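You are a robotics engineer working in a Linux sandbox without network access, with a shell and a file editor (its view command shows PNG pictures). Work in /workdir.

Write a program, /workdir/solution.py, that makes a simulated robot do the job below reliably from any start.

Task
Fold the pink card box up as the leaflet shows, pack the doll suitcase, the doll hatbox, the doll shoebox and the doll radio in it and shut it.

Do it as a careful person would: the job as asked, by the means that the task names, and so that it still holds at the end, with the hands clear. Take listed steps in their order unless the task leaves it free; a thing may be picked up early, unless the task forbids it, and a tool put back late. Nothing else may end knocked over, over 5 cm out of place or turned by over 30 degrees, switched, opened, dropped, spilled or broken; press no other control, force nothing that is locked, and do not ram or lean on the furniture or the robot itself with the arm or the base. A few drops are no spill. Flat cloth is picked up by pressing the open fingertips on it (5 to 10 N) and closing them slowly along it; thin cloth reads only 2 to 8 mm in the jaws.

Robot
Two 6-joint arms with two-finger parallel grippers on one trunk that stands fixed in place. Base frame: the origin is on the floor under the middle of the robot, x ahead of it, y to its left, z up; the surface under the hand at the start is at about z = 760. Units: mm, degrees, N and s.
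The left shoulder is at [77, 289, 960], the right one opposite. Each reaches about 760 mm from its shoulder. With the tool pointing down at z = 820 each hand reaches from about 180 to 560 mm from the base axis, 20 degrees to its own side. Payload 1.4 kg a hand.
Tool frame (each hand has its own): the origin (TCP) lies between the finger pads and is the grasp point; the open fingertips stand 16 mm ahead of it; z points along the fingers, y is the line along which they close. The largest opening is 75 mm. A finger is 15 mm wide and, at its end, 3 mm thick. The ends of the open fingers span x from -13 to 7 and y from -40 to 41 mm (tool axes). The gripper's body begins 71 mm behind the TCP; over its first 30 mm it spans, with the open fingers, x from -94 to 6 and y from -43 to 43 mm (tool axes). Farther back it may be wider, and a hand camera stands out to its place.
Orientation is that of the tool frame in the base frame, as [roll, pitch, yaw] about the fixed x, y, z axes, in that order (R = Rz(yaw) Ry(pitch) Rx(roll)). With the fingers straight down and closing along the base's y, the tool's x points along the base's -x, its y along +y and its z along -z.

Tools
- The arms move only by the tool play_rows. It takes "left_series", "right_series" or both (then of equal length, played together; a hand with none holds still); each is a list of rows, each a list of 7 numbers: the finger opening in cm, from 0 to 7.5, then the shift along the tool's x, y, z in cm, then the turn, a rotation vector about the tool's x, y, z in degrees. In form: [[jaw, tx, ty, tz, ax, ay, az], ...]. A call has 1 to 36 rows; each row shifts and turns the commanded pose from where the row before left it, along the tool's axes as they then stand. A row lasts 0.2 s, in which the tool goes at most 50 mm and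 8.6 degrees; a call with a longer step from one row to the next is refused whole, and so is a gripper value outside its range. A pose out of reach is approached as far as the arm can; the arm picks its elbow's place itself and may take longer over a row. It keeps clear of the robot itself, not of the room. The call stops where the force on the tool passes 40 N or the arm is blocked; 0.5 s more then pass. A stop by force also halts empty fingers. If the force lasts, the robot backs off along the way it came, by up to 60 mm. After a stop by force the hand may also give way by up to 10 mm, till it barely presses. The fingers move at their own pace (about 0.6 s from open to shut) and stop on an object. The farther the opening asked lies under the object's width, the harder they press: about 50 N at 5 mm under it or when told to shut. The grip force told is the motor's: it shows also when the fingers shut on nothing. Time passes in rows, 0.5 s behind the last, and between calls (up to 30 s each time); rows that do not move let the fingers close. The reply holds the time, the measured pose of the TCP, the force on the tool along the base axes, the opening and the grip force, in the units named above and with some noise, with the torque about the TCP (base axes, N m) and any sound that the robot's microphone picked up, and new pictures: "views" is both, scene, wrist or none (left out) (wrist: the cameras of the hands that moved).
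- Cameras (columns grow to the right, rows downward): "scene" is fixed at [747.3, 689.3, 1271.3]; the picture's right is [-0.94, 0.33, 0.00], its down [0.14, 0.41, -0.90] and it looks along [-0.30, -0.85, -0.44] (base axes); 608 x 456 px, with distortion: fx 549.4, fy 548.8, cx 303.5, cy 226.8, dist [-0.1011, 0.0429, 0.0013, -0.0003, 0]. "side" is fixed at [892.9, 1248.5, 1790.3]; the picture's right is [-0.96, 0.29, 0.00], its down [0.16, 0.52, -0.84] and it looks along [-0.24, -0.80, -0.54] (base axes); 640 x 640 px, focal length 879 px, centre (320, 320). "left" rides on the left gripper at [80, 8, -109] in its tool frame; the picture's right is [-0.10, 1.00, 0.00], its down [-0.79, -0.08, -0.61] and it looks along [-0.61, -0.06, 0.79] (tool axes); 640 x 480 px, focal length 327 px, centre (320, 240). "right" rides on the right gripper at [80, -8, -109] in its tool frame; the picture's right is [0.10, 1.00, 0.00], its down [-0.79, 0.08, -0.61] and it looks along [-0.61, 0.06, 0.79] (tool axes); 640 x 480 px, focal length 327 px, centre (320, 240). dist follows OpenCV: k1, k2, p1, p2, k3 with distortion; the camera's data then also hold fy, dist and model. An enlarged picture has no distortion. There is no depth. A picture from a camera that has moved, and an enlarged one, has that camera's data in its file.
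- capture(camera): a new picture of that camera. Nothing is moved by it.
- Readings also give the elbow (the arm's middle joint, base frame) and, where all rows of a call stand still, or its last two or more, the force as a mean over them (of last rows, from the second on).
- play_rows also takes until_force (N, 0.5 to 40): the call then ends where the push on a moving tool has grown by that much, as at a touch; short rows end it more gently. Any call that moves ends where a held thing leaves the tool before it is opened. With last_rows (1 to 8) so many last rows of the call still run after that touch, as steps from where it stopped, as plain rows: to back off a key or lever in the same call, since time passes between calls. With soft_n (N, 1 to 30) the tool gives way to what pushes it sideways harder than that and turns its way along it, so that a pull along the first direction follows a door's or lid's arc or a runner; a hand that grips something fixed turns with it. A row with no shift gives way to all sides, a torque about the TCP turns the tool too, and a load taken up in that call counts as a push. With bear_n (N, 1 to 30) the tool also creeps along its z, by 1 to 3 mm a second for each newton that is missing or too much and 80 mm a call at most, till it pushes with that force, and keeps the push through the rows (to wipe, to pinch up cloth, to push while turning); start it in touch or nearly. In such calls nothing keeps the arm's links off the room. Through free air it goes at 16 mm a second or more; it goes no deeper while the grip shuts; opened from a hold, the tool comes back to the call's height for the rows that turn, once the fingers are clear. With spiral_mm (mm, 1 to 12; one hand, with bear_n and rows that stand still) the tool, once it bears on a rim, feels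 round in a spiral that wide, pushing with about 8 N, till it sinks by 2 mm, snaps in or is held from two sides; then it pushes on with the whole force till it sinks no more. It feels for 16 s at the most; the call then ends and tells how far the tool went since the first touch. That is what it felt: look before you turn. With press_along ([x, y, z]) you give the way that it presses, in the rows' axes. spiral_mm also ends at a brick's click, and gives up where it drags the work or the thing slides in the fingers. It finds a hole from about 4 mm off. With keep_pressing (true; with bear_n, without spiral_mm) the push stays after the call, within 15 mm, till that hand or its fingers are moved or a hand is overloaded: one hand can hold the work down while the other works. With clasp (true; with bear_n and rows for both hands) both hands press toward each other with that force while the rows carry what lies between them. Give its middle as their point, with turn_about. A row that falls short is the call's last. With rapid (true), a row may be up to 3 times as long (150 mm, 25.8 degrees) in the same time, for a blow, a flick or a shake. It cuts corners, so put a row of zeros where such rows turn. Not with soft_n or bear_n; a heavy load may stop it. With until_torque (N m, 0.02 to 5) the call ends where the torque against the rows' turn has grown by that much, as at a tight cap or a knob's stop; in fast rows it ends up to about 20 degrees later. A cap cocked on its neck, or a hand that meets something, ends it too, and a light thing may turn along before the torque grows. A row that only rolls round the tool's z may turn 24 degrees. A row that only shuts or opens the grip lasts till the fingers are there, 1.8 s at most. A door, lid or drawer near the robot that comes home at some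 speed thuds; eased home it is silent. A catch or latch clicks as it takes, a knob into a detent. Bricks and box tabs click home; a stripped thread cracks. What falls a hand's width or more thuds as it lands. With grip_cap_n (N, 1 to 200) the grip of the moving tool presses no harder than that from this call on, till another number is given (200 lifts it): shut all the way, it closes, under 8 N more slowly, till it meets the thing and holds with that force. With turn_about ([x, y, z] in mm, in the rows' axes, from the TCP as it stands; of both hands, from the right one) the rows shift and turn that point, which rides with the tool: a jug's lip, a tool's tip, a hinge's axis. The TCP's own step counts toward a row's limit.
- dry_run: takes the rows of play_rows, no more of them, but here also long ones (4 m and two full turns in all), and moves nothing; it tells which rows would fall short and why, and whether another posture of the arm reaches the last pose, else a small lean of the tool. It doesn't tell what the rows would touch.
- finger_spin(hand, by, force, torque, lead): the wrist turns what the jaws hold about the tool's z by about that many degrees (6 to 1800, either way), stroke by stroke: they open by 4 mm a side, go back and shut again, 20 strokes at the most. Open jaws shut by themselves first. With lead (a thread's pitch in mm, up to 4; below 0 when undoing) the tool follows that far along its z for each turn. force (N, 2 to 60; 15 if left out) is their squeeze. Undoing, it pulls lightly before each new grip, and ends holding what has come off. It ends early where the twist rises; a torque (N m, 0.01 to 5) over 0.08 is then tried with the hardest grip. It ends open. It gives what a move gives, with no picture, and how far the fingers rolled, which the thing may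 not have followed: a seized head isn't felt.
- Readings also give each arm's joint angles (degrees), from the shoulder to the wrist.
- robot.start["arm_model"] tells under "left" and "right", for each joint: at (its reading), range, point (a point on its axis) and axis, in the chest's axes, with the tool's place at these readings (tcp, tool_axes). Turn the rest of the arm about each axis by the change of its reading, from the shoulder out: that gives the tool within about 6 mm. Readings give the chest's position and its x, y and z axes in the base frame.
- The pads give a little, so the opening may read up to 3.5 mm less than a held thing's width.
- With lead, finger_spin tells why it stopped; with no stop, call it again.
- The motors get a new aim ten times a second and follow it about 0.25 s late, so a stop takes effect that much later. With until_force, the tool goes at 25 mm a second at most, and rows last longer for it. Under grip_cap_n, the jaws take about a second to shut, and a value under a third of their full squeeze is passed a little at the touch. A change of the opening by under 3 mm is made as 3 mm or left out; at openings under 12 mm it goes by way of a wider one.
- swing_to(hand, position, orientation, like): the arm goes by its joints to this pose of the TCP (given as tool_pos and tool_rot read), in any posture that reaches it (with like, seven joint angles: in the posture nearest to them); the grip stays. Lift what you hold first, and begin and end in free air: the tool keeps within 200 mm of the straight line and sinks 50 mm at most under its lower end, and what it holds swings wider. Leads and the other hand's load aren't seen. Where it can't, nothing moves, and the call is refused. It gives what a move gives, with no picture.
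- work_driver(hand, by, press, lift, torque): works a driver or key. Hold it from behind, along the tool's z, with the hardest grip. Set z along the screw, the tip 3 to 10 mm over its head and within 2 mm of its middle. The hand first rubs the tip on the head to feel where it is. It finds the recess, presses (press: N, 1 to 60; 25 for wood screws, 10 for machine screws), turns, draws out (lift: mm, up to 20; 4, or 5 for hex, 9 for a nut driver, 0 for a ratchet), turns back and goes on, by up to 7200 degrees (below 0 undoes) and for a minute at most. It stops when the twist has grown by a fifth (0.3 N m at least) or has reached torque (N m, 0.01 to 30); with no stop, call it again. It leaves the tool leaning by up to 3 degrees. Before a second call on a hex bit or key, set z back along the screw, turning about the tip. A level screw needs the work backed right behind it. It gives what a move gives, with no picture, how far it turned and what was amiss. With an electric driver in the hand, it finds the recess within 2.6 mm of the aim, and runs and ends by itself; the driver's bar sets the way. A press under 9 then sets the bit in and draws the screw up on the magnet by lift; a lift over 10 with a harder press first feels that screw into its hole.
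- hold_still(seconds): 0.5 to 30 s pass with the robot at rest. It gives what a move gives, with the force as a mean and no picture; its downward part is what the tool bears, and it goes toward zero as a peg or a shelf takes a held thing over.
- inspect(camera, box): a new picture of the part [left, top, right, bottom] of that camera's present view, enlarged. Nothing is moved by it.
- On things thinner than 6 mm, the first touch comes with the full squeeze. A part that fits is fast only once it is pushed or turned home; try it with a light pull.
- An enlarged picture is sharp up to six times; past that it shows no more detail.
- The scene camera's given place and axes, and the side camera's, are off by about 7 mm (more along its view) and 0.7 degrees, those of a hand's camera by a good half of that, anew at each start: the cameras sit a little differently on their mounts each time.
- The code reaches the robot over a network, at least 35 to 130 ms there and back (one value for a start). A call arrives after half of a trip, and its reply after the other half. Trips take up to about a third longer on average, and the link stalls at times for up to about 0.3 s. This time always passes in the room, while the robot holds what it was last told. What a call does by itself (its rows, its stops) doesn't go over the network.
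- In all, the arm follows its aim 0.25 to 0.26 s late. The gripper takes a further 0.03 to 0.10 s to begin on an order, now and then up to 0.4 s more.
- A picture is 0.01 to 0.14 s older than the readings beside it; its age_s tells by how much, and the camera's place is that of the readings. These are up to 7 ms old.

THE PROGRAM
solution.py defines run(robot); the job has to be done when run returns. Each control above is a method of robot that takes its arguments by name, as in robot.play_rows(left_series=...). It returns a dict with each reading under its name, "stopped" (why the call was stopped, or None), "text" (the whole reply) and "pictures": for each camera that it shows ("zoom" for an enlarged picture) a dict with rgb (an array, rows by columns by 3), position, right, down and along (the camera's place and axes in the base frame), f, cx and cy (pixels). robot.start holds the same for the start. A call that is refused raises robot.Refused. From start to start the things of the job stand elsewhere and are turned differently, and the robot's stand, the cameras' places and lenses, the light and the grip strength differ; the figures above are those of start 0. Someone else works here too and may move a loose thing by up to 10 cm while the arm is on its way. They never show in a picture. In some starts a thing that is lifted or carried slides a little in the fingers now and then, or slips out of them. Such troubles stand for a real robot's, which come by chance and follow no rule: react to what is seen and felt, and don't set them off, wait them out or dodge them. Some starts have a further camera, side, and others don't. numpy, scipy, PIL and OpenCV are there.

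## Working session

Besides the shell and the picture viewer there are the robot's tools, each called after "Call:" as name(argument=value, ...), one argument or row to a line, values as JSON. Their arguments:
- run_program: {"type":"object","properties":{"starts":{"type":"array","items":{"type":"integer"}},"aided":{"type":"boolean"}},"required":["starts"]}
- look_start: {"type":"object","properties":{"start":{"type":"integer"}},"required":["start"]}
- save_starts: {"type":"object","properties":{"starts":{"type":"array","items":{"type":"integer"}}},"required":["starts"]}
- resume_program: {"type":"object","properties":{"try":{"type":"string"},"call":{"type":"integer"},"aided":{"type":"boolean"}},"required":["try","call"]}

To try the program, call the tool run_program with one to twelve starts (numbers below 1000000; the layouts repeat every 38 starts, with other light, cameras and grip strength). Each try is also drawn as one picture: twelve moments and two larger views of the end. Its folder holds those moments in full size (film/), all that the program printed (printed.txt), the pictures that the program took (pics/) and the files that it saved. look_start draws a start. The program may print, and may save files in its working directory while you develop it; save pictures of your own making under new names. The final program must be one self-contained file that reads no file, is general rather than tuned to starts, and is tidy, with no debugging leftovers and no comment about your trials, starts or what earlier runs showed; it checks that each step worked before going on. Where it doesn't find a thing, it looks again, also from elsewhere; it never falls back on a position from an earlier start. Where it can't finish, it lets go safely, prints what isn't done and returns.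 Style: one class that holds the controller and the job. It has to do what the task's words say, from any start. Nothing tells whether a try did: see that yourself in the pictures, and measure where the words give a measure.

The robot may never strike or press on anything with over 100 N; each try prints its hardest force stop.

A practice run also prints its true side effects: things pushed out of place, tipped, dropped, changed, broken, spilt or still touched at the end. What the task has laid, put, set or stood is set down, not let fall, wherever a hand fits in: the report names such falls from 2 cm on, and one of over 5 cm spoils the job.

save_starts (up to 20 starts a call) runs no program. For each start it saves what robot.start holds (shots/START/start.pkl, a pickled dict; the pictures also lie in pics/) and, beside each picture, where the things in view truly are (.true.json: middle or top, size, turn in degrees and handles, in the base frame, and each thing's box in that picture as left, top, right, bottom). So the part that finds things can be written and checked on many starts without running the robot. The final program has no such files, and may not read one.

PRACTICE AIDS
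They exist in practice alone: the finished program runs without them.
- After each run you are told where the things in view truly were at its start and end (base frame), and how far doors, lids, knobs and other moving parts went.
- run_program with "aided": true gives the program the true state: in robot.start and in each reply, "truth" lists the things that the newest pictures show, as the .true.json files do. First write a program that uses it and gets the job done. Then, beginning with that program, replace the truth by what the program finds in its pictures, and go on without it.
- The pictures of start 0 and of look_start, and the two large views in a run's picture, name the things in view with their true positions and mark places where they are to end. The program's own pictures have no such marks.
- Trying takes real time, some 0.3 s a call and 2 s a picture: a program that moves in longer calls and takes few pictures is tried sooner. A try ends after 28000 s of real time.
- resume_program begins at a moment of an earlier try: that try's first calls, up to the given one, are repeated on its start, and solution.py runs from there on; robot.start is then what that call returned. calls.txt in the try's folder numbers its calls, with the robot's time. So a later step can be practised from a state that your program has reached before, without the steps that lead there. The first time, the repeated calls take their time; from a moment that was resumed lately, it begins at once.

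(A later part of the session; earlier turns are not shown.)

```bash
cd /workdir/src; sed -n 1,450p b_core.py
```

```text
# The estimate: the box's x, y and yaw; its creases; for each arm the joint offsets, the camera's mount and the
# foot's place; each fixed camera's error; and the play of the joints in the newest picture.
BOX, CREASES = np.arange(3), np.arange(3, 18)
ARM = {'left': np.arange(18, 35), 'right': np.arange(35, 52)}
FIXED = {'scene': np.arange(52, 58), 'side': np.arange(58, 64)}
PLAY = np.arange(64, 70)
PARK = np.array([-10, -22, 92, 75, 90, 0.])
PLAY_SPREAD = np.array([.12, .06, .06, .1, .1, .1])


class GivenUp(Exception):
    """The job can't be finished."""


class Trouble(Exception):
    """A step can't be done."""


class OutOfReach(Trouble):
    """A step can't be done where the box stands."""


class Stopped(Trouble):
    """A move was stopped on its way."""


class Moved(Trouble):
    """A thing isn't where a step was planned for."""


class BoxJob:
    def __init__(self, robot):
        self.robot, self.reply = robot, robot.start
        self.random = np.random.default_rng(0)
        self.x = np.zeros(70)
        spread = np.r_[15, 15, 2, [.2] * 15, ([2] * 6 + [4, 4, 9] + [.5] * 3 + [5, 5, 3, .2, .2]) * 2,
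                       [7, 7, 12, .7, .7, .7] * 2, PLAY_SPREAD]
        self.P = np.diag(spread ** 2)
        self.aim = {hand: forward(hand, self.reading(hand)) for hand in SIDE}
        self.goal = {hand: self.reading(hand) for hand in SIDE}
        self.jaw = {hand: 75.0 for hand in SIDE}
        self.drag = {hand: np.array([.25, .55, .5, .38, .38, .35]) for hand in SIDE}
        self.force = {hand: np.zeros(3) for hand in SIDE}
        self.failed, self.unsure, self.bent = {hand: [] for hand in SIDE}, [], set()
        self.field, self.table, self.hold = distance_field(np.where(AFAR > 310, 300, 0)), None, None
        self.items, self.white, self.fixed, self.fallen, self.clicks = {}, {}, {}, set(), 0

    # ------------------------------------------------------------ where things are

    def reading(self, hand):
        return np.array(self.reply[hand + '_joint angles'], float)[[0, 1, 3, 4, 5, 6]]

    def opening(self, hand):
        return float(self.reply[hand + '_grip_width'])

    def angle(self, name):
        return self.x[CREASES[NUMBER[name]]]

    def angles(self, **changes):
        angles = self.x[CREASES]
        for name, angle in changes.items():
            angles[NUMBER[name]] = angle
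        return angles

    def shape(self, anchor='base', **changes):
        """The panels' frames after these changes of the creases, if one panel stays where it is."""
        (turns, shifts), (old_turns, old_shifts) = panel_frames(self.angles(**changes)), panel_frames(self.angles())
        k = NUMBER[anchor]
        back = old_turns[k] @ turns[k].T
        return back @ turns, (shifts - shifts[k]) @ back.T + old_shifts[k]

    def supposing(self, pose=None, **creases):
        """A stand-in for planning, in which the box has another pose or shape."""
        job = copy(self)
        job.x, job.P, job.items, job.hold = self.x.copy(), self.P.copy(), dict(self.items), None
        job.x[CREASES] = self.angles(**creases)
        job.shift_box(self.x[BOX] if pose is None else pose)
        return job

    def box_frame(self, x=None):
        x = self.x if x is None else x
        return about(Z, x[2]), np.array([x[0], x[1], TABLE])

    def arm_frame(self, hand, x=None):
        """Turn and shift from the frame in which an arm's joints are reckoned to the box frame."""
        x = self.x if x is None else x
        axes, origin = self.box_frame(x)
        error = x[ARM[hand]]
        tilt = turn([*error[15:], 0])
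        return axes.T @ tilt, axes.T @ (arm_foot(hand) - tilt @ arm_foot(hand) + error[12:15] - origin)

    def tool(self, hand, q=None, x=None):
        """The tool's true place and axes in the box frame, at these joint readings."""
        x = self.x if x is None else x
        axes, shift = self.arm_frame(hand, x)
        place, tool = forward(hand, (self.reading(hand) if q is None else q) + x[ARM[hand][:6]])
        return place @ axes.T + shift, axes @ tool

    def point(self, hand, tip):
        """Where a point of the tool is, in the box frame."""
        place, axes = self.tool(hand)
        return place + axes @ tip

    def joints(self, hand, place, tool):
        """The joint readings that put the tool at poses of the box frame, and the room left in reach."""
        axes, shift = self.arm_frame(hand)
        q, room = inverse(hand, (place - shift) @ axes, axes.T @ tool)
        q = q - self.x[ARM[hand][:6]]
        return q, np.minimum(room, joint_room(q))

    def mount(self, hand, x):
        axes, place = MOUNT[hand]
        return axes @ turn(x[ARM[hand][9:12]]), place + axes @ x[ARM[hand][6:9]]

    def camera(self, picture, x):
        """A picture's camera in the box frame."""
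        name = picture['name']
        if name in SIDE:
            place, tool = self.tool(name, picture['joints'][name] + x[PLAY], x)
            axes, offset = self.mount(name, x)
            return tool @ axes, place + tool @ offset
        (axes, place), (box, origin) = picture['told'], self.box_frame(x)
        return box.T @ axes @ turn(x[FIXED[name][3:]]), box.T @ (place + axes @ x[FIXED[name][:3]] - origin)

    def arm_balls(self, hand, q, opening):
        """Centres (box frame) and radii of the balls that outline an arm."""
        axes, shift = self.arm_frame(hand)
        place, tool, points, directions = chain(hand, q + self.x[ARM[hand][:6]])
        balls, (links, radii) = hand_balls(round(opening)), link_balls(points, directions, SIDE[hand])
        centres = np.concatenate([place[..., None, :] + balls[:, :3] @ np.swapaxes(tool, -1, -2), links], -2)
        return centres @ axes.T + shift, np.r_[balls[:, 3], radii]

    # ------------------------------------------------------------ seeing

    def shoot(self, name, box=None):
        if box is None:
            return self.develop(name, self.robot.capture(camera=name)['pictures'][name])
        return self.develop(name, self.robot.inspect(camera=name, box=[int(v) for v in box])['pictures']['zoom'])

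    def develop(self, name, picture):
        image = cv2.GaussianBlur(picture['rgb'].astype(np.float32), (0, 0), .6)
        if name not in self.white:
            self.white[name] = white_of(image)
        return dict(picture, name=name, image=np.float32(image / self.white[name]), told=told_camera(picture),
                    joints={hand: self.reading(hand) for hand in SIDE},
                    openings={hand: self.opening(hand) for hand in SIDE})

    def arm_mask(self, picture, x):
        """The pixels that the arms may cover."""
        axes, eye = self.camera(picture, x)
        mask = np.zeros(picture['rgb'].shape[:2], np.uint8)
        for hand in SIDE:
            q, opening = picture['joints'][hand], picture['openings'][hand]
            place, tool = self.tool(hand, q, x)
            own = hand == picture['name']
            for side in (1, -1):
                seen = (finger_points(side, opening) @ tool.T + place - eye) @ axes
                for piece in np.concatenate([seen[:-1], seen[1:]], 1):
                    if piece[:, 2].min() > 10:
                        cv2.fillConvexPoly(mask, cv2.convexHull(np.int32(project(picture, piece))), 1)
            centres, radii = self.arm_balls(hand, q, opening)
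            for centre, radius in zip((centres - eye) @ axes, radii):
                if radius > 0 and centre[2] > 2 * radius and not (own and radius > 15):
                    cv2.circle(mask, np.int32(project(picture, centre)).tolist(),
                               int(1.3 * radius * picture['f'] / centre[2]), 1, -1)
        return cv2.dilate(mask, np.ones((9, 9), np.uint8))

    def view(self, picture):
        """A picture with its camera in the base frame, the pixels that the arms leave free and those of the card."""
        (axes, eye), (box, origin) = self.camera(picture, self.x), self.box_frame()
        view = SimpleNamespace(picture=picture, image=picture['image'], axes=box @ axes, eye=origin + box @ eye,
                               free=self.arm_mask(picture, self.x) == 0)
        return varied(view, card=grown(silhouette(view, card_points(self.shape()) @ box.T + origin, CARD[:, 0]), 3))

    def card_cover(self, views, pose, angles):
        return cover(views, in_room(np.array([pose]), card_points(panel_frames(angles)))[0], CARD[:, 0])

    def find_box(self, pictures):
        """Finds the box anywhere on the table. Gives its likeliest pose, the likeliest that is turned the other
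        way round, and the area of card that bears them out."""
        views = [self.view(picture) for picture in pictures]
        masks = [card_colour(view.image) for view in views]
        votes = ndimage.gaussian_filter(matches(views, masks) ** 2, 12)
        spot, angles = GROUND[np.unravel_index(votes.argmax(), votes.shape)], self.angles()
        views = [weighed(view, 2 * mask - 1, spot, 4) for view, mask in zip(views, masks)]
        starts = [np.r_[(spot - about(Z, yaw) @ card_points(self.shape()).mean(0))[:2], yaw] for yaw in range(0, 360, 30)]
        fits = [climb(lambda pose: self.card_cover(views, pose, angles), start, [24, 24, 12], 1) for start in starts]
        fits = sorted((climb(lambda pose: self.card_cover(views, pose, angles), pose, [6, 6, 3], 2) for _, pose in fits),
                      key=lambda fit: -fit[0])
        area, best = fits[0]
        return [best] + [pose for _, pose in fits if cos(pose[2] - best[2]) < 0][:1], area

    def settle(self, poses, pictures):
        """Studies pictures with the box near each of some poses in turn, and keeps the estimate that fits them best,
        if it fits several of each hand's."""
        trials = []
        for job in map(self.supposing, poses):
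            job.forget(BOX, [15, 15, 2])
            order = sorted(pictures, key=lambda picture: (picture['name'] in FIXED, job.card_shown(picture)), reverse=True)
            scores = [job.study(picture, 3) for picture in order]
            scores = [score or job.study(picture, 3) for score, picture in zip(scores, order)]
            trials.append((sum(scores), job, [picture['name'] for score, picture in zip(scores, order) if score > 60]))
        self.trace('settle', [(round(a), j.x[BOX], ''.join(n[0] for n in names)) for a, j, names in trials])
        _, job, fitted = max(trials, key=lambda trial: trial[0])
        if min(map(fitted.count, SIDE)) < 3:
            return False
        self.x, self.P = job.x, job.P
        return True

    def find_items(self, names, pictures):
        """Finds items by their colours and sizes, and tells whether all are there. Things that lie together are preferred."""
        views, scores = [self.view(picture) for picture in pictures], {}
        for name in names:
            votes = matches(views, [grown(tint(view.image, ITEMS[name][1], view.card), 3, -3) > 0 for view in views])
            scores[name] = ndimage.gaussian_filter(votes, 2) - 2 * ndimage.gaussian_filter(votes, 9)
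        company = sum(grown(score.clip(0), 28) for score in scores.values())
        company *= self.table is None or self.field[..., 5] > 0
        spots = {name: GROUND[np.unravel_index((score * company).argmax(), score.shape)] for name, score in scores.items()}
        return all([self.fit_item(name, views, np.r_[spot[:2], 0, 4]) for name, spot in spots.items()])

    def screened(self, view, place):
        """The pixels of a view that show panels nearer than a place of the base frame."""
        (turns, shifts), (axes, origin) = self.shape(), self.box_frame()
        sides = ((((np.array([view.eye, place]) - origin) @ axes)[:, None] - shifts) * turns[:, :, 2]).sum(-1)
        nearer = (sides.prod(0) < 0)[CARD[:, 0].astype(int)]
        return silhouette(view, in_room(self.x[None, BOX], card_points((turns, shifts))[nearer])[0], CARD[nearer, 0])

    def fit_item(self, name, views, pose, reach=45):
        """Fits an item to its colour and to the edges of its top near a pose, and tells whether it is there."""
        middle, shown = np.r_[pose[:2], TABLE + pose[3] + 9], []
        around = middle + reach * np.array([[cos(a), sin(a), z] for a in range(0, 360, 30) for z in (-.3, .3)])
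        for view in views:
            strength = grown(tint(view.image, ITEMS[name][1], view.card) * silhouette(view, around, 0 * around[:, 0]), -1, 1)
            coloured = strength > .55 * grown(strength, -1).max()
            blobs = cv2.findContours(np.uint8(grown(coloured, 6)), cv2.RETR_EXTERNAL, cv2.CHAIN_APPROX_SIMPLE)[0]
            if blobs:
                coloured &= cv2.fillPoly(0 * np.uint8(coloured), [max(blobs, key=cv2.contourArea)], 1) > 0
                filled = cv2.fillConvexPoly(0 * np.uint8(coloured), cv2.convexHull(np.int32(np.argwhere(coloured)[:, ::-1])), 1)
                view = varied(view, free=view.free & ~self.screened(view, middle))
                light = np.log(view.image + 25)
                edges = np.minimum(np.linalg.norm(grown(light, 1) - grown(light, -1), axis=2), .2) * view.free
                edges = cv2.GaussianBlur(edges, (0, 0), view.picture['f'] / np.linalg.norm(view.eye - middle))
                shown.append(varied(weighed(view, 1.4 * filled - .4, middle, 1), edges=edges))
        if max((view.weights.clip(0).sum() for view in shown), default=0) < 400:
            return False

        def score(place):
            points = item_points(name, np.r_[place, pose[3]])
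            return cover(shown, points, 0 * points[:, 0]) - 3 * np.linalg.norm(place[:2] - pose[:2]) - 150 * abs(sin(place[2] - pose[2])) + \
                sum(5000 * sample(view.edges, project(view.picture, (points[None, 1::2] - view.eye) @ view.axes)).mean() for view in shown)

        start = max((np.r_[pose[:2] + step, 0] for step in product(np.arange(25 - reach, reach - 24, 10), repeat=2)), key=score)
        _, place = max((climb(score, start + yaw * Z, [8, 8, 16], 3) for yaw in pose[2] + np.arange(-45, 91, 45)), key=lambda fit: fit[0])
        self.items[name] = np.r_[place[:2], pose[2] + (name != 'hatbox') * ((place[2] - pose[2] + 90) % 180 - 90), pose[3]]
        return True

    def find_wires(self, pictures):
        """The cells of the ground where many of some enlarged pictures show a thin bright line on an even ground."""
        count = np.zeros((*GROUND.shape[:2], 2))
        for view in map(self.view, pictures):
            light, free = np.log(cv2.GaussianBlur(view.image.mean(2), (0, 0), .7) + 25), view.free & (grown(view.card, 4) == 0)
            ridges, ground = cv2.GaussianBlur(light - grown(light, -3, 3), (0, 0), 1), grown(light, -3, 6, -3)
            lines = free & (ridges > .02 + 1.5 * np.median(ridges)) & (grown(ground, 6) - grown(ground, -6) < .11)
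            count += lookup(view, np.dstack([free, free * grown(lines, 7)]), GROUND + 4 * Z)
        return (count[..., 1] > .35 * count[..., 0] + 1) & (GROUND[..., 0] > BEAM[1, 0])

    def map_room(self, pictures, wires):
        """Finds the bare table top around the flat blank, and how high the things on it may reach."""
        views, blank = [self.view(picture) for picture in pictures], in_room(self.x[None, BOX], card_points(self.shape()))[0]
        layers, marks = [], []
        for view in views:
            light = np.log(cv2.GaussianBlur(view.image, (0, 0), .8) + 25)
            card = grown(view.card * card_colour(view.image), 4)
            busy = (np.linalg.norm(grown(light, 1) - grown(light, -1), axis=2) > .13) | (np.ptp(light, axis=2) > .22)
            layers.append(np.dstack([view.free, view.free * grown(busy & view.free & (card == 0), 9, -9, 2)]))
            grey = light.mean(2)
            seen, mark = np.moveaxis(lookup(view, np.dstack([view.free, grown(grey, 2) - grown(grey, -2)]), GROUND + 2 * Z), -1, 0)
            marks.append(np.ma.array(mark - np.percentile(mark[seen > .99], 30), mask=seen <= .99))
        heights, solid = 0, True
        for z in range(0, 280, 10):
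            count = cv2.GaussianBlur(sum(lookup(view, layer, GROUND + z * Z) for view, layer in zip(views, layers)), (0, 0), 1)
            solid = solid & (count[..., 1] > .7 * count[..., 0] - .3)
            heights = np.where(solid, 1.1 * z + 22, heights)
        card = np.zeros(heights.shape)
        card[cells(blank[:, :2])] = 1
        card = grown(card, 4, -4)
        heights = np.maximum(grown(heights * (card == 0), 4, -4) * grown(heights > 0, 4, -6, 2), 12 * grown(wires, 4)) * (card == 0)
        items = np.min([np.linalg.norm(GROUND[..., :2] - pose[:2], axis=-1) for pose in self.items.values()], 0)
        self.heights = np.min([heights, 12 + 4 * np.maximum(items - 80, 0), np.where(AFAR > 310, 330, 70)], 0)
        self.field = distance_field(self.heights)
        edges = np.ma.median(np.ma.array(marks), 0).filled(1)
        marked = (grown(ndimage.gaussian_filter(edges, .7) > .02, -1, 1) > 0) | (edges > .07)
        patches = ndimage.label(grown(~marked & (grown(card, 3) == 0), -2, 2))[0]
        beside = in_room(self.x[None, BOX], np.array([(x, y, 0) for x in (-180, 180) for y in range(-40, 260, 10)], float))[0]
        bare = np.isin(patches, patches[cells(beside[:, :2])]) & (patches > 0)
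        self.table = inside((bare | (grown(card, 5) > 0)) & (heights == 0))

    def edge_marks(self, picture, x, reach, mask):
        """Finds the card's cut edges near where the estimate x puts them."""
        *found, seen = edge_pixels(picture, *self.camera(picture, x), panel_frames(x[CREASES]), EDGES, mask == 0)
        if not seen.any():
            return None
        k, (flat, at, along, across) = EDGES[seen, 0].astype(int), (part[seen] for part in found)
        steps = np.arange(-reach - 4, reach + 4.01, .5)
        grid = at[:, None] + steps[:, None] * across[:, None]
        colour = sum(sample(picture['image'], grid + j * along[:, None]) for j in (-1, 0, 1)) / 3
        pink = colour[..., 0] - colour[..., 1]
        fall, inside = pink[:, 6:-10] - pink[:, 10:-6], pink[:, 2:-14]
        good = (inside > .14 * colour[:, 2:-14, 0]) & (inside > 14) & \
               (np.minimum(pink[:, 11:-5], pink[:, 13:-3]) < .72 * inside) & (sample(mask, grid)[:, 12:-4] == 0)
        score = np.where(good, fall / np.maximum(inside, 1), 0)
        peak = (score >= np.roll(score, 1, 1)) & (score > np.roll(score, -1, 1)) & (score > .16)
        peak[:, [0, -1]] = False
        weight = np.where(peak, np.minimum(score, .4) * np.exp(-.5 * (steps[8:-8] / (.8 * reach)) ** 2), 0)
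        found, best = weight.max(1) > 0, np.clip(weight.argmax(1), 1, fall.shape[1] - 2)
        a, b, c = (fall[np.arange(len(k)), best + j] for j in (-1, 0, 1))
        offset = steps[8:-8][best] + .5 * np.clip(.5 * (a - c) / np.minimum(a - 2 * b + c, -1e-6), -1, 1)
        return dict(panel=k[found], flat=flat[found], across=across[found], sought=k,
                    pixel=(at + offset[:, None] * across)[found])

    def edge_misses(self, picture, x, marks):
        """How far the estimate x misses the marks, in pixels, and how that changes with x."""
        axes, eye = self.camera(picture, x)
        turns, shifts = panel_frames(x[CREASES])
        k = marks['panel']
        points = apply(turns[k], marks['flat']) + shifts[k]

        def miss(p):
            return ((project(picture, (p - eye) @ axes) - marks['pixel']) * marks['across']).sum(1)

        misses = miss(points)
        slope = np.stack([miss(points + .01 * e) - misses for e in (X, Y, Z)], 1) / .01
        by_camera = -np.c_[slope, np.radians(np.cross(points - eye, slope))]
        name = picture['name']
        free = np.r_[BOX, ARM[name], PLAY] if name in SIDE else np.r_[BOX, FIXED[name]]
        J = np.zeros((len(k), len(x)))
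        for i in free:
            moved_axes, moved_eye = self.camera(picture, x + .01 * (np.arange(len(x)) == i))
            change = moved_axes @ axes.T
            J[:, i] = by_camera @ np.r_[moved_eye - eye, np.degrees(change[[2, 0, 1], [1, 2, 0]])] / .01
        for j, (_, point, axis, *_) in enumerate(PANELS.values()):
            swing = np.cross(turns[j] @ axis, points - turns[j] @ point - shifts[j])
            J[:, CREASES[j]] = np.radians((slope * swing).sum(1)) * CARRIED[k, j]
        return misses, J

    def fit(self, picture, x, reaches, mask):
        """Fits the estimate to a picture, beginning at x. Gives a score, the estimate, its information and the marks."""
        known = np.linalg.inv(self.P)
        for reach in reaches:
            marks = self.edge_marks(picture, x, reach, mask)
            if marks is None or len(marks['panel']) < 8:
                return -np.inf, x, known, None
            misses, J = self.edge_misses(picture, x, marks)
            for scale in np.maximum(.6, reach / np.array([3, 5, 7, 9])):
                weight = .25 / (1 + (misses / scale) ** 2) ** 2 / scale ** 2
                information = known + J.T * weight @ J
                step = -np.linalg.solve(information, J.T @ (weight * misses) + known @ (x - self.x))
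                x, misses = x + step, misses + J @ step
        marks['misses'] = misses
        return np.exp(-misses ** 2).sum() - (x - self.x) @ known @ (x - self.x), x, information, marks

    def guesses(self, picture, mask, count):
        """Those of many draws from the estimate's spread that put the card's edges nearest to a picture's."""
        turns, shifts = frames = self.shape()
        flat, _, _, across, seen = edge_pixels(picture, *self.camera(picture, self.x), frames, EDGES, mask == 0)
        k, edges = EDGES[seen, 0].astype(int), card_edges(picture['image'], 6) * (mask == 0)
        points = apply(turns[k], flat[seen]) + shifts[k]
        draws = self.random.multivariate_normal(self.x, 1.5 * self.P, 400)
        axes, eyes = map(np.array, zip(*(self.camera(picture, x) for x in draws)))
        scores = edge_strength(edges, project(picture, (points - eyes[:, None]) @ axes), across[seen]).sum(1)
        return list(draws[np.argsort(-scores)[:count]])

    def study(self, picture, guesses=0):
        """Takes a picture's edges into the estimate if enough of them fit, and tells how many did."""
        self.forget(PLAY, PLAY_SPREAD)
        self.x[PLAY] = 0
        mask = self.arm_mask(picture, self.x)
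        starts = [self.x] + (self.guesses(picture, mask, guesses) if guesses else [])
        reaches = (16, 10, 6, 3, 3) if guesses else (10, 6, 3, 3)
        score, x, information, marks = max((self.fit(picture, x, reaches, mask) for x in starts), key=lambda fit: fit[0])
        if marks is None or score < (.52 if guesses else LEASTF) * len(marks['sought']):
            return 0
        self.shift_box(x[BOX])
        self.x, self.P = x, np.linalg.inv(information)
        return score

    def study_fingers(self, hand, pictures):
        """The open fingertips, which stay dark in all of a hand's own pictures, tell where its camera sits."""
        pictures = [picture for picture in pictures if picture['name'] == hand]
        bright = np.sort([picture['rgb'].max(2) for picture in pictures], 0)[-2]
        for side in (1, -1):
            def pixel(x):
                axes, place = self.mount(hand, x)
                return project(pictures[0], ([7, side * (pictures[0]['openings'][hand] / 2 + 1.3), 13.2] - place) @ axes)

            tip = fingertip(bright, pixel(0 * self.x) + [0, 4])
            if tip is not None:
                self.measure(lambda x: pixel(x) - tip, ARM[hand][6:12], .5)

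    def measure(self, miss, free, spread):
        """Takes a measurement into the estimate, unless it is too unlikely."""
        misses = np.atleast_1d(miss(self.x))
        J = np.zeros((len(misses), len(self.x)))
        for i in free:
            J[:, i] = (miss(self.x + .01 * (np.arange(len(self.x)) == i)) - misses) / .01
        expected = J @ self.P @ J.T + spread ** 2 * np.eye(len(misses))
        if misses @ np.linalg.solve(expected, misses) > 12 + 2 * len(misses):
            return False
        gain = self.P @ J.T @ np.linalg.inv(expected)
        self.x, self.P = self.x - gain @ misses, self.P - gain @ expected @ gain.T
        return True

    def forget(self, which, spread):
        self.P[which], self.P[:, which] = 0, 0
        self.P[which, which] = np.square(spread)

    def doubt(self, which, spread):
        self.P[which, which] += np.square(spread)

    # ------------------------------------------------------------ keeping clear

    def card_gaps(self, centres, radii, frames, skip):
        """The least distance of balls from the table and from each panel."""
        gaps = {'table': (centres[..., 2] - radii).min(-1)}
        columns, radii = np.moveaxis(centres, -1, 0).astype(np.float32, 'C'), np.float32(radii)
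        for k, name in enumerate(NAMES):
            if name not in skip:
                corners = PANELS[name][3] @ frames[0][k][:, :2].T + frames[1][k]
                middle, half = np.float32([(corners.max(0) + corners.min(0)) / 2, np.ptp(corners, axis=0) / 2 + 3])
                beyond = reduce(np.maximum, [abs(columns[i] - middle[i]) - half[i] for i in range(3)]) - radii
                near = beyond < 20
                beyond[near] = panel_gap(frames, name, centres[near]) - np.broadcast_to(radii, near.shape)[near]
                gaps[name] = beyond.min(-1)
        return gaps

    def item_gap(self, name, points):
        """About how far points of the base frame are from an item."""
        pose, size = self.items[name], np.array(ITEMS[name][0])
        x, y, z = np.moveaxis(abs((points - [*pose[:2], TABLE + pose[3] + size[2] / 2]) @ about(Z, pose[2])), -1, 0)
        beside = np.hypot(x, y) - size[0] / 2 if name == 'hatbox' else np.maximum(x - size[0] / 2, y - size[1] / 2)
        return np.maximum(beside, z - size[2] / 2)

    def room_gaps(self, points):
        """Distance of points of the base frame from the things around and the items that are still to be packed."""
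        loose = [self.item_gap(name, points).clip(0) for name in self.items if not self.packed(name)]
        return reduce(np.minimum, loose, self.field[cells(points)])

    def gaps(self, hand, q, opening, frames=None, skip=(), other=None):
```

```bash
cd /workdir/src; sed -n 451,880p b_core.py
```

```text
        """The arm's least distance from the table, the card, the things around and the other arm."""
        centres, radii = self.arm_balls(hand, q, opening)
        fingers, radii = radii == 0, radii + LOOSE
        gaps = self.card_gaps(centres, radii, frames or panel_frames(self.angles()), skip)
        axes, origin = self.box_frame()
        world = centres @ axes.T + origin
        around = self.field[cells(world)] - radii
        gaps['room'] = around[..., ~fingers if 'low things' in skip else slice(None)].min(-1)
        low = world[..., 2] - radii < TABLE + 60
        for name in self.items.keys() - set(skip):
            gaps[name] = np.full(low.shape, 35.)
            gaps[name][low] = self.item_gap(name, world[low]) - np.broadcast_to(radii, low.shape)[low]
            gaps[name] = gaps[name].min(-1)
        if 'arm' not in skip:
            other = (self.reading(OTHER[hand]), self.jaw[OTHER[hand]]) if other is None else other
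            gaps['arm'] = self.apart(hand, q, opening, *other)
        return gaps

    def apart(self, hand, q, opening, other_q, other_opening):
        """The least distance between the arms."""
        (mine, radii), (theirs, _) = self.arm_balls(hand, q, opening), self.arm_balls(OTHER[hand], other_q, other_opening)
        big = (radii > 0) | (np.arange(len(radii)) % 9 == 0)
        mine, theirs, radii = np.float32(mine[..., big, :]), np.float32(theirs[..., big, :]), np.float32(radii + LOOSE)[big]
        squares = (mine ** 2).sum(-1)[..., None] + (theirs ** 2).sum(-1)[..., None, :] - 2 * mine @ np.swapaxes(theirs, -1, -2)
        return (np.sqrt(np.maximum(squares, 0)) - radii[:, None] - radii).min((-1, -2))

    def beam_gap(self, hand, q):
        """The arm's least distance from the robot's beam."""
        centres, radii = self.arm_balls(hand, q, 0)
        centres = in_room(self.x[None, BOX], centres)[0]
        return (np.linalg.norm(centres - np.clip(centres, *BEAM), axis=-1) - radii).min(-1)

    def clearance(self, hand, q, opening, **options):
        return np.min(list(self.gaps(hand, q, opening, **options).values()), 0)

    def raised(self, hand, q, opening, other):
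        """Joint readings straight above these, as far up as it takes to get well clear."""
        place, axes = self.tool(hand, q)
        above, room = self.joints(hand, place + np.outer(range(0, 71, 10), Z), axes[None].repeat(8, 0))
        above[0], room[0] = q, 9
        clear = self.clearance(hand, above, opening, other=other)
        return above[(np.cumprod((room > 4) & (clear > min(clear[0] - 2, 8))) * (99 + np.minimum(clear, 30) - .2 * np.arange(8))).argmax()]

    def way_between(self, hand, start, end, opening, margin, other, tries):
        """Joint readings of a free way from start to end, through as few stops as can be found."""
        def free(a, b):
            q = np.linspace(a, b, int(abs(b - a).max() / 2.5) + 2)
            ease = np.minimum(abs(q - start).max(1) / 2 + ends[0], abs(q - end).max(1) / 2 + ends[1])
            return (self.clearance(hand, q, opening, other=other) >= np.minimum(margin, ease)).all()

        ends = self.clearance(hand, np.array([start, end]), opening, other=other) - 1
        if free(start, end):
            return [end]
        trees = [[[start]], [[end]]]
        for count in range(tries):
            tree, facing = trees[count % 2], trees[1 - count % 2]
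            branch = tree[self.random.integers(len(tree))]
            stop = branch[-1] + self.random.random() * .5 * (facing[0][0] - branch[-1]) + \
                self.random.random() * (self.random.normal(size=6) * [10, 8, 12, 20, 20, 30] - [0, 15, 0, 0, 0, 0])
            stop = np.clip(stop, LIMITS[:, 0] + 6, LIMITS[:, 1] - 6)
            if inverse(hand, *forward(hand, stop))[1] < 3 or abs(inverse(hand, *forward(hand, stop))[0] - stop).max() > .1 \
                    or not free(branch[-1], stop):
                continue
            tree.append(branch + [stop])
            for rest in sorted(facing, key=lambda b: len(b) * 30 + abs(b[-1] - stop).max())[:3]:
                if free(stop, rest[-1]):
                    way = tree[-1] + rest[::-1]
                    return (way[::-1] if count % 2 else way)[1:]
        return None

    # ------------------------------------------------------------ moving

    def rows(self, hand, goals, jaws, extra):
        """Rows that lead the joints through these readings, with an allowance for their friction, and each row's goal."""
        rows, numbers, last, (old_place, old_axes) = [], [], self.goal[hand], self.aim[hand]
        for i, (goal, jaw) in enumerate(zip(goals, jaws)):
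            order = goal + self.drag[hand] * np.clip((goal - last) / .06, -1, 1) + extra[i]
            place, axes = forward(hand, np.clip(order, *(LIMITS + [1, -1]).T))
            swing = turn_of(old_axes.T @ axes)
            count = int(max(np.linalg.norm(place - old_place) / 48, np.linalg.norm(swing) / 8.4)) + 1
            for j in range(count):
                shift = (old_axes @ turn(swing * j / count)).T @ (place - old_place) / count
                rows.append([float(v) for v in (np.clip(jaw, 0, 75) / 10, *shift / 10, *swing / count)])
            numbers += [i] * count
            last, old_place, old_axes = goal, place, axes
        return rows, numbers

    def play(self, hand, goals, jaws, extra=0., resumes=3):
        """Moves a hand as far as its rows are in reach. It goes on if card merely slips out between open fingers."""
        jaws, extra = np.broadcast_to(jaws, len(goals)), np.broadcast_to(extra, (len(goals), 6))
        rows, numbers = self.rows(hand, goals, jaws, extra)
        for first in range(0, len(rows), 36):
            part = rows[first:first + 36]
            short = re.search(r'fall short: rows? (\d+).*', self.robot.dry_run(**{hand + '_series': part})['text'])
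            part = part[:int(short[1]) - 1] if short else part
            if part and not self.send(hand, part):
                slip = re.search(r'row (\d+).*left the tool', self.reply['stopped'])
                done = slip and numbers[first + min(int(slip[1]), len(part)) - 1]
                if not (slip and resumes and jaws[done] > 3):
                    raise Stopped(f"the {hand} arm was stopped: {self.reply['stopped']}")
                if self.hold and self.hold.hand != hand:
                    self.pin(self.hold, self.hold.press)
                return self.play(hand, goals[done:], jaws[done:], extra[done:], resumes - 1)
            if short:
                self.stay(hand)
                raise Stopped(f'the {hand} arm would {short[0]}')
        self.goal[hand] = goals[-1]

    def send(self, hand, rows, **options):
        """Plays rows and tells whether they ran to their end."""
        self.reply = self.robot.play_rows(**{hand + '_series': rows}, **options)
        self.clicks += self.reply['text'].count('click')
        for row in np.array(rows):
            place, axes = self.aim[hand]
            self.aim[hand], self.jaw[hand] = (place + 10 * axes @ row[1:4], axes @ turn(row[4:])), 10 * row[0]
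        return self.heed_stop()

    def heed_stop(self):
        """After a stop, both hands rest where they have got to. Tells whether the last move ran to its end."""
        for hand in SIDE if self.reply['stopped'] else ():
            self.stay(hand)
            self.aim[hand] = forward(hand, self.reading(hand))
        return not self.reply['stopped']

    def stay(self, hand):
        """Takes the pose that a hand has got to as its goal, with no push, and gives its place."""
        self.goal[hand], self.force[hand] = self.reading(hand), 0 * Z
        return self.tool(hand)[0]

    def clamp(self, hand, jaw, force=200):
        """Moves the fingers alone, and gives the opening that they come to."""
        for _ in range(3):
            if self.send(hand, [[float(jaw) / 10, 0, 0, 0, 0, 0, 0]] * 2, grip_cap_n=force):
                break
        return self.opening(hand)

    def travel(self, hand, way, jaw):
        """Takes a hand through free air, by way of these joint readings. Its fingers move once they are clear."""
        stops, goals = [self.reading(hand), *way], []
        for a, b in zip(stops[:-1], stops[1:]):
            if goals and np.array_equal(a, b):
                continue
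            places, axes = forward(hand, np.linspace(a, b, 9))
            length = np.linalg.norm(np.diff(places, axis=0), axis=1).max() * 8
            swing = np.linalg.norm(turn_of(np.swapaxes(axes[:-1], 1, 2) @ axes[1:]), axis=1).max() * 8
            count = int(max(length / 34, swing / 6)) + 2
            share = np.linspace(0, 1, count + 1)[1:, None]
            goals += list(a + (b - a) * (share - .1 * sin(360 * share)))
        clear = np.min([self.clearance(hand, np.array(goals), opening) for opening in np.linspace(jaw, self.jaw[hand], 3)], 0)
        self.play(hand, goals, np.where(np.arange(len(goals)) < np.argmax(clear >= min(clear.max(), 10)), self.jaw[hand], jaw))
        if shift_by(hand, goals[-1], self.reading(hand) - goals[-1]) > 9:
            self.aim_anew(hand)

    def aim_anew(self, hand):
        """Sends a hand to its goal by its pose, since rows that fall a little short leave its aim off unnoticed."""
        place, axes = forward(hand, self.goal[hand])
        self.trace('RESYNC', hand, self.reading(hand) - self.goal[hand], self.reply[OTHER[hand] + '_contact_force'])
        with suppress(self.robot.Refused):
            self.reply = self.robot.swing_to(hand=hand, position=place.tolist(), like=np.insert(self.goal[hand], 2, 0).tolist(),
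                                             orientation=Rotation.from_matrix(axes).as_euler('xyz', degrees=True).tolist())
            self.aim[hand] = place, axes
            self.trace('RESYNC', self.reply['stopped'], self.reading(hand) - self.goal[hand], self.reply[OTHER[hand] + '_contact_force'])
            self.heed_stop()

    def push(self, hand, q, force, tip=(0, 0, 15)):
        """What to add to joint readings so that a point of the tool pushes with a force (box frame)."""
        place, axes = forward(hand, q)
        lever = jacobian(hand, q, (place + axes @ np.array(tip, float))[..., None, :])
        return np.degrees(apply(lever, np.asarray(force, float) @ self.arm_frame(hand)[0]) / STIFFNESS)

    def follow(self, hand, places, axes=None, jaws=None, forces=0., tip=(0, 0, 15), step=4):
        """Leads the tool through poses of the box frame, while a point of it pushes with these forces."""
        places = np.reshape(places, (-1, 3))
        last = (*self.tool(hand, self.goal[hand]), self.jaw[hand], self.force[hand])
        keys = zip(places, np.broadcast_to(last[1] if axes is None else axes, (len(places), 3, 3)),
                   np.broadcast_to(last[2] if jaws is None else jaws, len(places)), np.broadcast_to(forces, places.shape))
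        path = []
        for key in keys:
            swing = turn_of(key[1] @ last[1].T)
            length = max(np.linalg.norm(key[0] - last[0]), 1.5 * np.linalg.norm(swing), abs(key[2] - last[2]) / 2)
            for u in np.linspace(0, 1, int(max(length / step, np.linalg.norm(key[3] - last[3]) / 4)) + 2)[1:]:
                path.append([turn(u * swing) @ last[1] if i == 1 else last[i] + u * (key[i] - last[i]) for i in range(4)])
            last = key
        places, axes, jaws, forces = map(np.array, zip(*path))
        goals = self.joints(hand, places, axes)[0]
        extra = self.push(hand, goals, forces, tip)
        self.play(hand, goals, jaws, extra * GIVE / np.maximum(shift_by(hand, goals, extra), GIVE)[:, None])
        self.force[hand] = forces[-1]

    def leans(self, most=60, count=6000):
        """Random tool axes that lean from straight down by no more than so much."""
        lean, bearing = most * np.sqrt(self.random.random(count)), self.random.uniform(0, 360, count)
        return turn(np.c_[cos(bearing), sin(bearing), 0 * lean] * lean[:, None]) @ \
            about(Z, self.random.uniform(0, 360, count)) @ DOWN

    # ------------------------------------------------------------ looking around

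    def lookouts(self, hand, low, high, steep, count=60000):
        """Random joint readings with the fingers between two corners (box frame) and the camera looking down at
        least so steeply; and the camera's axes and place at each."""
        axes = self.leans(70, count)
        places = self.random.uniform(low, high, (count, 3))
        q, room = self.joints(hand, places, axes)
        eyes, axes = places + axes @ MOUNT[hand][1], axes @ MOUNT[hand][0]
        good = (room > 7) & (axes[:, 2, 2] < -sin(steep)) & (q[:, 1] > -40)
        return q[good], axes[good], eyes[good]

    @staticmethod
    def in_sight(axes, eyes, points):
        """For each of a hand camera's poses, which points lie in the part of its picture that the hand leaves free."""
        x, y, z = np.moveaxis((points - eyes[:, None]) @ axes, -1, 0)
        return (abs(x) < .9 * z) & (y > -.68 * z) & (y < .12 * z)

    def outlooks(self, count):
        """Takes each hand to places high above the table, and then out of the fixed cameras' way. Names the camera
        that is ready each time."""
        ground = np.array([(x, y, z) for x in range(-450, 451, 50) for y in range(-300, 451, 50) for z in (0, 150)], float)
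        worth = np.exp(-(ground[:, :2] ** 2).sum(1) / 450 ** 2) * (in_room(self.x[None, BOX], ground)[0, :, 0] > 150)
        for hand in ('right', 'left'):
            self.bring({OTHER[hand]: (PARK, 75)})
            q, axes, eyes = (part[:800] for part in self.lookouts(hand, (-450, -450, 335), (450, 450, 390), 45))
            sight = self.in_sight(axes, eyes, ground) * (self.clearance(hand, q, 75) > 12)[:, None]
            fresh = np.minimum(.2 + 2 * self.in_sight(axes, eyes, card_points(self.shape())).mean(1), 1)
            for _ in range(count):
                best = (sight @ worth * fresh * np.exp(-np.linalg.norm(q - self.reading(hand), axis=1) / 250)).argmax()
                worth *= 1 - .25 * sight[best]
                fresh *= 1 - np.exp(-((eyes - eyes[best]) ** 2).sum(1) / 90 ** 2)
                self.bring({hand: (q[best], 75)})
                yield hand
        self.bring({'left': (PARK, 75)})
        yield from self.fixed

    def survey(self, count):
        return [self.shoot(name) for name in self.outlooks(count)]

    def tiles(self, name):
        """Enlarged pictures of what a camera sees of the table around the box."""
        view = self.view(self.shoot(name))
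        size, near = np.array(view.free.shape[::-1]) // (3 if name in SIDE else 4), np.linalg.norm(GROUND[..., :2] - self.x[:2], axis=-1) < 400
        near &= (lookup(view, view.free, GROUND) > .99) & (GROUND[..., 0] > BEAM[1, 0])
        corners, counts = np.unique(project(view.picture, (GROUND[near] - view.eye) @ view.axes) // size * size, axis=0, return_counts=True)
        return (self.shoot(name, [*corner, *corner + size]) for corner in corners[counts > 150])

    def calibrate(self, hand, count=4):
        """Looks at the blank from several sides and from near by, so that the estimate learns the arm's errors."""
        q, axes, eyes = self.lookouts(hand, (-170, -140, 70), (170, 140, 150), 35)
        q = q[self.in_sight(axes, eyes, card_points(self.shape())[::5]).mean(1) > .45][:200]
        q = q[self.clearance(hand, q, 75) > 30]
        apart = np.full(len(q), 1e3) - np.linalg.norm(q - self.reading(hand), axis=1)
        for _ in range(min(count, len(q))):
            best = apart.argmax()
            apart = np.minimum(apart, np.linalg.norm((q - q[best]) * [2, 1.5, 1, 1, 1.5, .6], axis=1))
            self.bring({hand: (q[best], 75)}, margin=25)
            self.trace('calibrated', hand, round(self.study(self.shoot(hand), 2)))

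    def look_around(self):
        """Finds the blank, the items and what stands around them, and learns the errors of arms and cameras."""
        first = [self.develop(name, picture) for name, picture in self.reply['pictures'].items()]
        self.fixed = {picture['name']: picture for picture in first if picture['name'] in FIXED}
        self.x[BOX] = self.find_box(first)[0][0]
        for hand in SIDE:
            self.travel(hand, [np.r_[self.reading(hand)[0], PARK[1:]]], 75)
        for count in (7, 9):
            pictures = self.survey(count)
            poses, area = self.find_box(pictures)
            if area < 1e5:
                continue
            for hand in SIDE:
                self.study_fingers(hand, pictures)
            if self.settle(poses, pictures) and self.find_items(ITEMS, pictures):
                break
        else:
            raise GivenUp("the blank or an item isn't to be seen")
        self.home = np.mean([pose[:2] for pose in self.items.values()], 0)
        self.map_room(pictures, self.find_wires(tile for name in self.outlooks(3) for tile in self.tiles(name)))
        for hand in SIDE:
            self.calibrate(hand)
            self.bring({hand: (PARK, 75)})

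    def card_shown(self, picture):
        marks = self.edge_marks(picture, self.x, 10, self.arm_mask(picture, self.x))
        return len(marks['sought']) if marks else 0

    def close_up(self, name):
        """An enlarged picture of the box from a fixed camera."""
        picture = self.fixed[name]
        axes, eye = self.camera(picture, self.x)
        pixels, size = project(picture, (card_points(self.shape()) - eye) @ axes), np.array(picture['rgb'].shape[1::-1])
        half = np.minimum(max((np.ptp(pixels, axis=0) / 2 + 35) / [4, 3]) * np.array([4, 3]), size / 2)
        middle = np.clip((pixels.min(0) + pixels.max(0)) / 2, half, size - half)
        return self.shoot(name, [*middle - half, *middle + half])

    def edge_view(self, picture):
        """A view with the card's edges, and the pixels that show neither card nor an item."""
        view = self.view(picture)
        distance = np.percentile(np.linalg.norm(card_points(self.shape()) - self.camera(picture, self.x)[1], axis=1), 15)
        slack = round(np.clip((HSL if picture['name'] in SIDE else FSL) * picture['f'] / distance, 1, 12))
        card = card_colour(view.image)
        for name, pose in self.items.items():
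            view.free &= card | (grown(silhouette(view, item_points(name, pose), np.zeros(48)), 3) == 0)
        return varied(weighed(view, 2 * card - 1, self.box_frame()[1], 4), edges=card_edges(view.image, slack), slack=slack,
                      bare=view.free * (1 - grown(card, 3 * slack, -2 * slack)))

    def locate(self, views, panels):
        """Takes the pose near the old one at which the views bear out some panels best, and tells how well they do."""
        angles = self.angles()
        poses = np.array([self.x[BOX], climb(lambda pose: self.card_cover(views, pose, angles), self.x[BOX], [16, 16, 8], 3)[1]])
        for spread in (4, 2):
            poses = np.r_[poses, poses.repeat(6 * spread, 0) + self.random.normal(size=(12 * spread, 3)) * [spread, spread, spread / 3]]
            scores, counts = support(views, poses, np.tile(angles, (len(poses), 1)), panels)
            best = (scores + (8 + .03 * counts[0]) * (np.arange(len(poses)) == 0)).argmax()
            poses = poses[[0, scores.argmax()]]
        if best:
            self.shift_box(poses[1])
            self.doubt(BOX, [4, 4, 1.5])
        return scores[best] / (counts[best] + 20)

    def scan(self, views, names, inertia):
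        """Takes the angles of some creases that the views bear out best, if that is by more than the inertia.
        Tells by how much they beat quite different ones."""
        creases, unexplained = [NUMBER[name] for name in names], []
        panels, (least, most), old = CARRIED[:, creases].any(1), SWINGS[creases].T, self.angles()
        most = np.where([name in self.bent for name in names], most, 30)
        for view in views:
            _, at, _, _, seen = edge_pixels(view.picture, *self.camera(view.picture, self.x), self.shape(), EDGES, view.free)
            taken, at = np.zeros(view.free.shape), at[seen & ~panels[EDGES[:, 0].astype(int)]].astype(int)
            taken[at[:, 1], at[:, 0]] = 1
            unexplained.append(varied(view, free=view.free & (grown(taken, view.slack + 2) == 0)))
        tried, scores = np.zeros((0, len(NAMES))), np.zeros(0)
        for spread in (0, 7, 3) if len(names) > 1 else (0,):
            if spread:
                angles = tried[np.argsort(-scores)[:20]].repeat(15, 0)
                angles[:, creases] = np.clip(angles[:, creases] + self.random.normal(0, spread, (300, len(names))), least, most)
            else:
                shares = np.array(list(product(np.linspace(0, 1, (60, 24, 10)[len(names) - 1]), repeat=len(names))))
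                angles = np.tile(old, (len(shares) + 1, 1))
                angles[1:, creases] = least + shares * (most - least)
            tried = np.r_[tried, angles]
            scores = np.r_[scores, support(unexplained, np.tile(self.x[BOX], (len(angles), 1)), angles, panels)[0]]
        best = (scores + inertia * np.exp(-((tried - old) ** 2).sum(1) / 12 ** 2) + (np.arange(len(tried)) == 0)).argmax()
        if best:
            self.forget(CREASES[creases], 4)
        self.x[CREASES] = tried[best]
        return scores[best] - scores[abs(tried - tried[best]).max(1) > 20].max(initial=-99)

    def update(self, pictures, names, others):
        """Fits the box's pose and the named creases to pictures, and other creases that clearly differ. Tells how
        well the pictures bear out the whole, and which of the named creases they leave in doubt."""
        views, creases = [self.edge_view(picture) for picture in pictures], [NUMBER[name] for name in names]
        self.doubt(BOX, [1, 1, .4])
        self.doubt(CREASES[[NUMBER[name] for name in others]], 1)
        self.forget(CREASES[creases], 4)
        self.locate(views, ~CARRIED[:, creases].any(1))
        if len(names) > 1:
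            self.scan(views, names, WEAK)
        margins = self.margins = {name: self.scan(views, [name], WEAK if {*names} & {*carriers(name)} else STRONG) for name in NAMES if name in (*names, *others)}
        quality = self.quality = self.locate(views, CARRIED[:, 0] | True)
        for picture in pictures:
            self.study(picture)
        return quality, [name for name, k in zip(names, CREASES[creases]) if margins[name] < 5 or self.P[k, k] > 2 ** 2]

    def idle_hands(self):
        """The hands that press on nothing."""
        return [hand for hand in SIDE if np.linalg.norm(self.force[hand]) < 3]

    def snapshots(self):
        """Pictures from the fixed cameras and the idle hands."""
        return [self.close_up(name) for name in self.fixed] + [self.shoot(hand) for hand in self.idle_hands()]

    def vantage(self, names, pictures):
        """A picture from a new place, where a free hand sees best how some creases stand."""
        panels = CARRIED[:, [NUMBER[name] for name in names]].any(1)
        rows, best = EDGES[panels[EDGES[:, 0].astype(int)]], (0,)
        points = card_points(self.shape())[panels[CARD[:, 0].astype(int)]]
        points = points[::len(points) // 8 + 1]
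        for picture in {picture['name']: picture for picture in pictures if picture['name'] in SIDE}.values():
            hand, other = picture['name'], OTHER[picture['name']]
            q, axes, eyes = self.lookouts(hand, points.mean(0) + [-200, -200, 90], points.mean(0) + [200, 200, 220], 30)
            centres, radii = self.arm_balls(other, self.reading(other), self.opening(other))
            rays = unit(points - eyes[:, None])[:, :, None]
            hidden = (np.linalg.norm(np.cross(centres[radii > 0] - eyes[:, None, None], rays), axis=-1) < radii[radii > 0] + 10).any(-1)
            merit = (self.in_sight(axes, eyes, points) & ~hidden).mean(1) ** 2 * np.exp(-np.linalg.norm(q - self.reading(hand), axis=1) / 200)
            for old in pictures:
                merit *= 1 - np.exp(-((eyes - self.camera(old, self.x)[1]) ** 2).sum(1) / 80 ** 2)
            keep = np.argsort(-merit)[:100]
            keep = keep[self.clearance(hand, q[keep], self.jaw[hand]) > 25]
            (_, at, _, across, seen), (_, moved, *_) = (
                edge_pixels(picture, axes[keep], eyes[keep], self.shape(**{name: self.angle(name) + step for name in names}), rows,
                            np.ones(picture['rgb'].shape[:2], bool)) for step in (0, 1))
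            merit = merit[keep] * (seen * np.minimum(abs(((moved - at) * across).sum(-1)), 1.2)).sum(1)
            if merit.max(initial=0) > best[0]:
                best = merit.max(), hand, q[keep[merit.argmax()]]
        if not best[0]:
            self.unpin()
            return self.survey(1) if len(self.idle_hands()) == 2 else []
        self.bring({best[1]: (best[2], self.jaw[best[1]])})
        return [self.shoot(best[1])]

    def guess_lid(self, pictures):
        """Takes the lid to stand as the card's outline in pictures suggests."""
        views, flap = [self.edge_view(picture) for picture in pictures], self.angle('flap') if self.angle('flap') < 75 else 55
        states = [self.angles(back=back, lid=lid, flap=88 if lid > 75 else flap)
                  for back, lid in ((0, 0), (30, 2), (45, 20), (50, 42), (68, 55), (88, 62), (88, 78), (88, 93))]
        self.x[CREASES] = max(states, key=lambda angles: climb(lambda pose: self.card_cover(views, pose, angles), self.x[BOX], [6, 6, 3], 0)[0])

    def look(self, **expected):
        """Brings the estimate up to date, after a step that should have left some creases at these angles. Where
        the pictures leave a doubt, more are taken from elsewhere."""
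        self.x[CREASES] = self.angles(**expected)
        fast = ('front', 'top', 'inner', 'earL', 'earR', 'sideL', 'sideR') * (self.clicks > 1)
        fast += ('rearL', 'rearR', 'wingL', 'wingR', 'flap') * any(map(self.packed, self.items))
        names, others = [name for name in expected if name not in fast], [name for name in NAMES[1:] if name not in fast]
        pictures, before, quality = self.snapshots(), self.supposing(), 1
        for count, least in enumerate((.2, .1, 0, 0)):
            self.x, self.P, self.items = before.x.copy(), before.P.copy(), dict(before.items)
            if count > 1 and quality < 0:
                self.shift_box(max(self.find_box(pictures)[0], key=lambda pose: (count == 2) * cos(pose[2] - self.x[2])))
                self.forget(BOX, [6, 6, 2])
            if 'lid' in names:
                self.guess_lid(pictures)
            quality, doubtful = self.update(pictures, names, others)
            if quality > least and (not doubtful or count > 1):
                return
            if quality > least:
                pictures += self.vantage(doubtful, pictures)
            elif count < 3:
                self.unpin()
                pictures += self.survey(1 + count)
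        raise Trouble("the box isn't to be made out")
```

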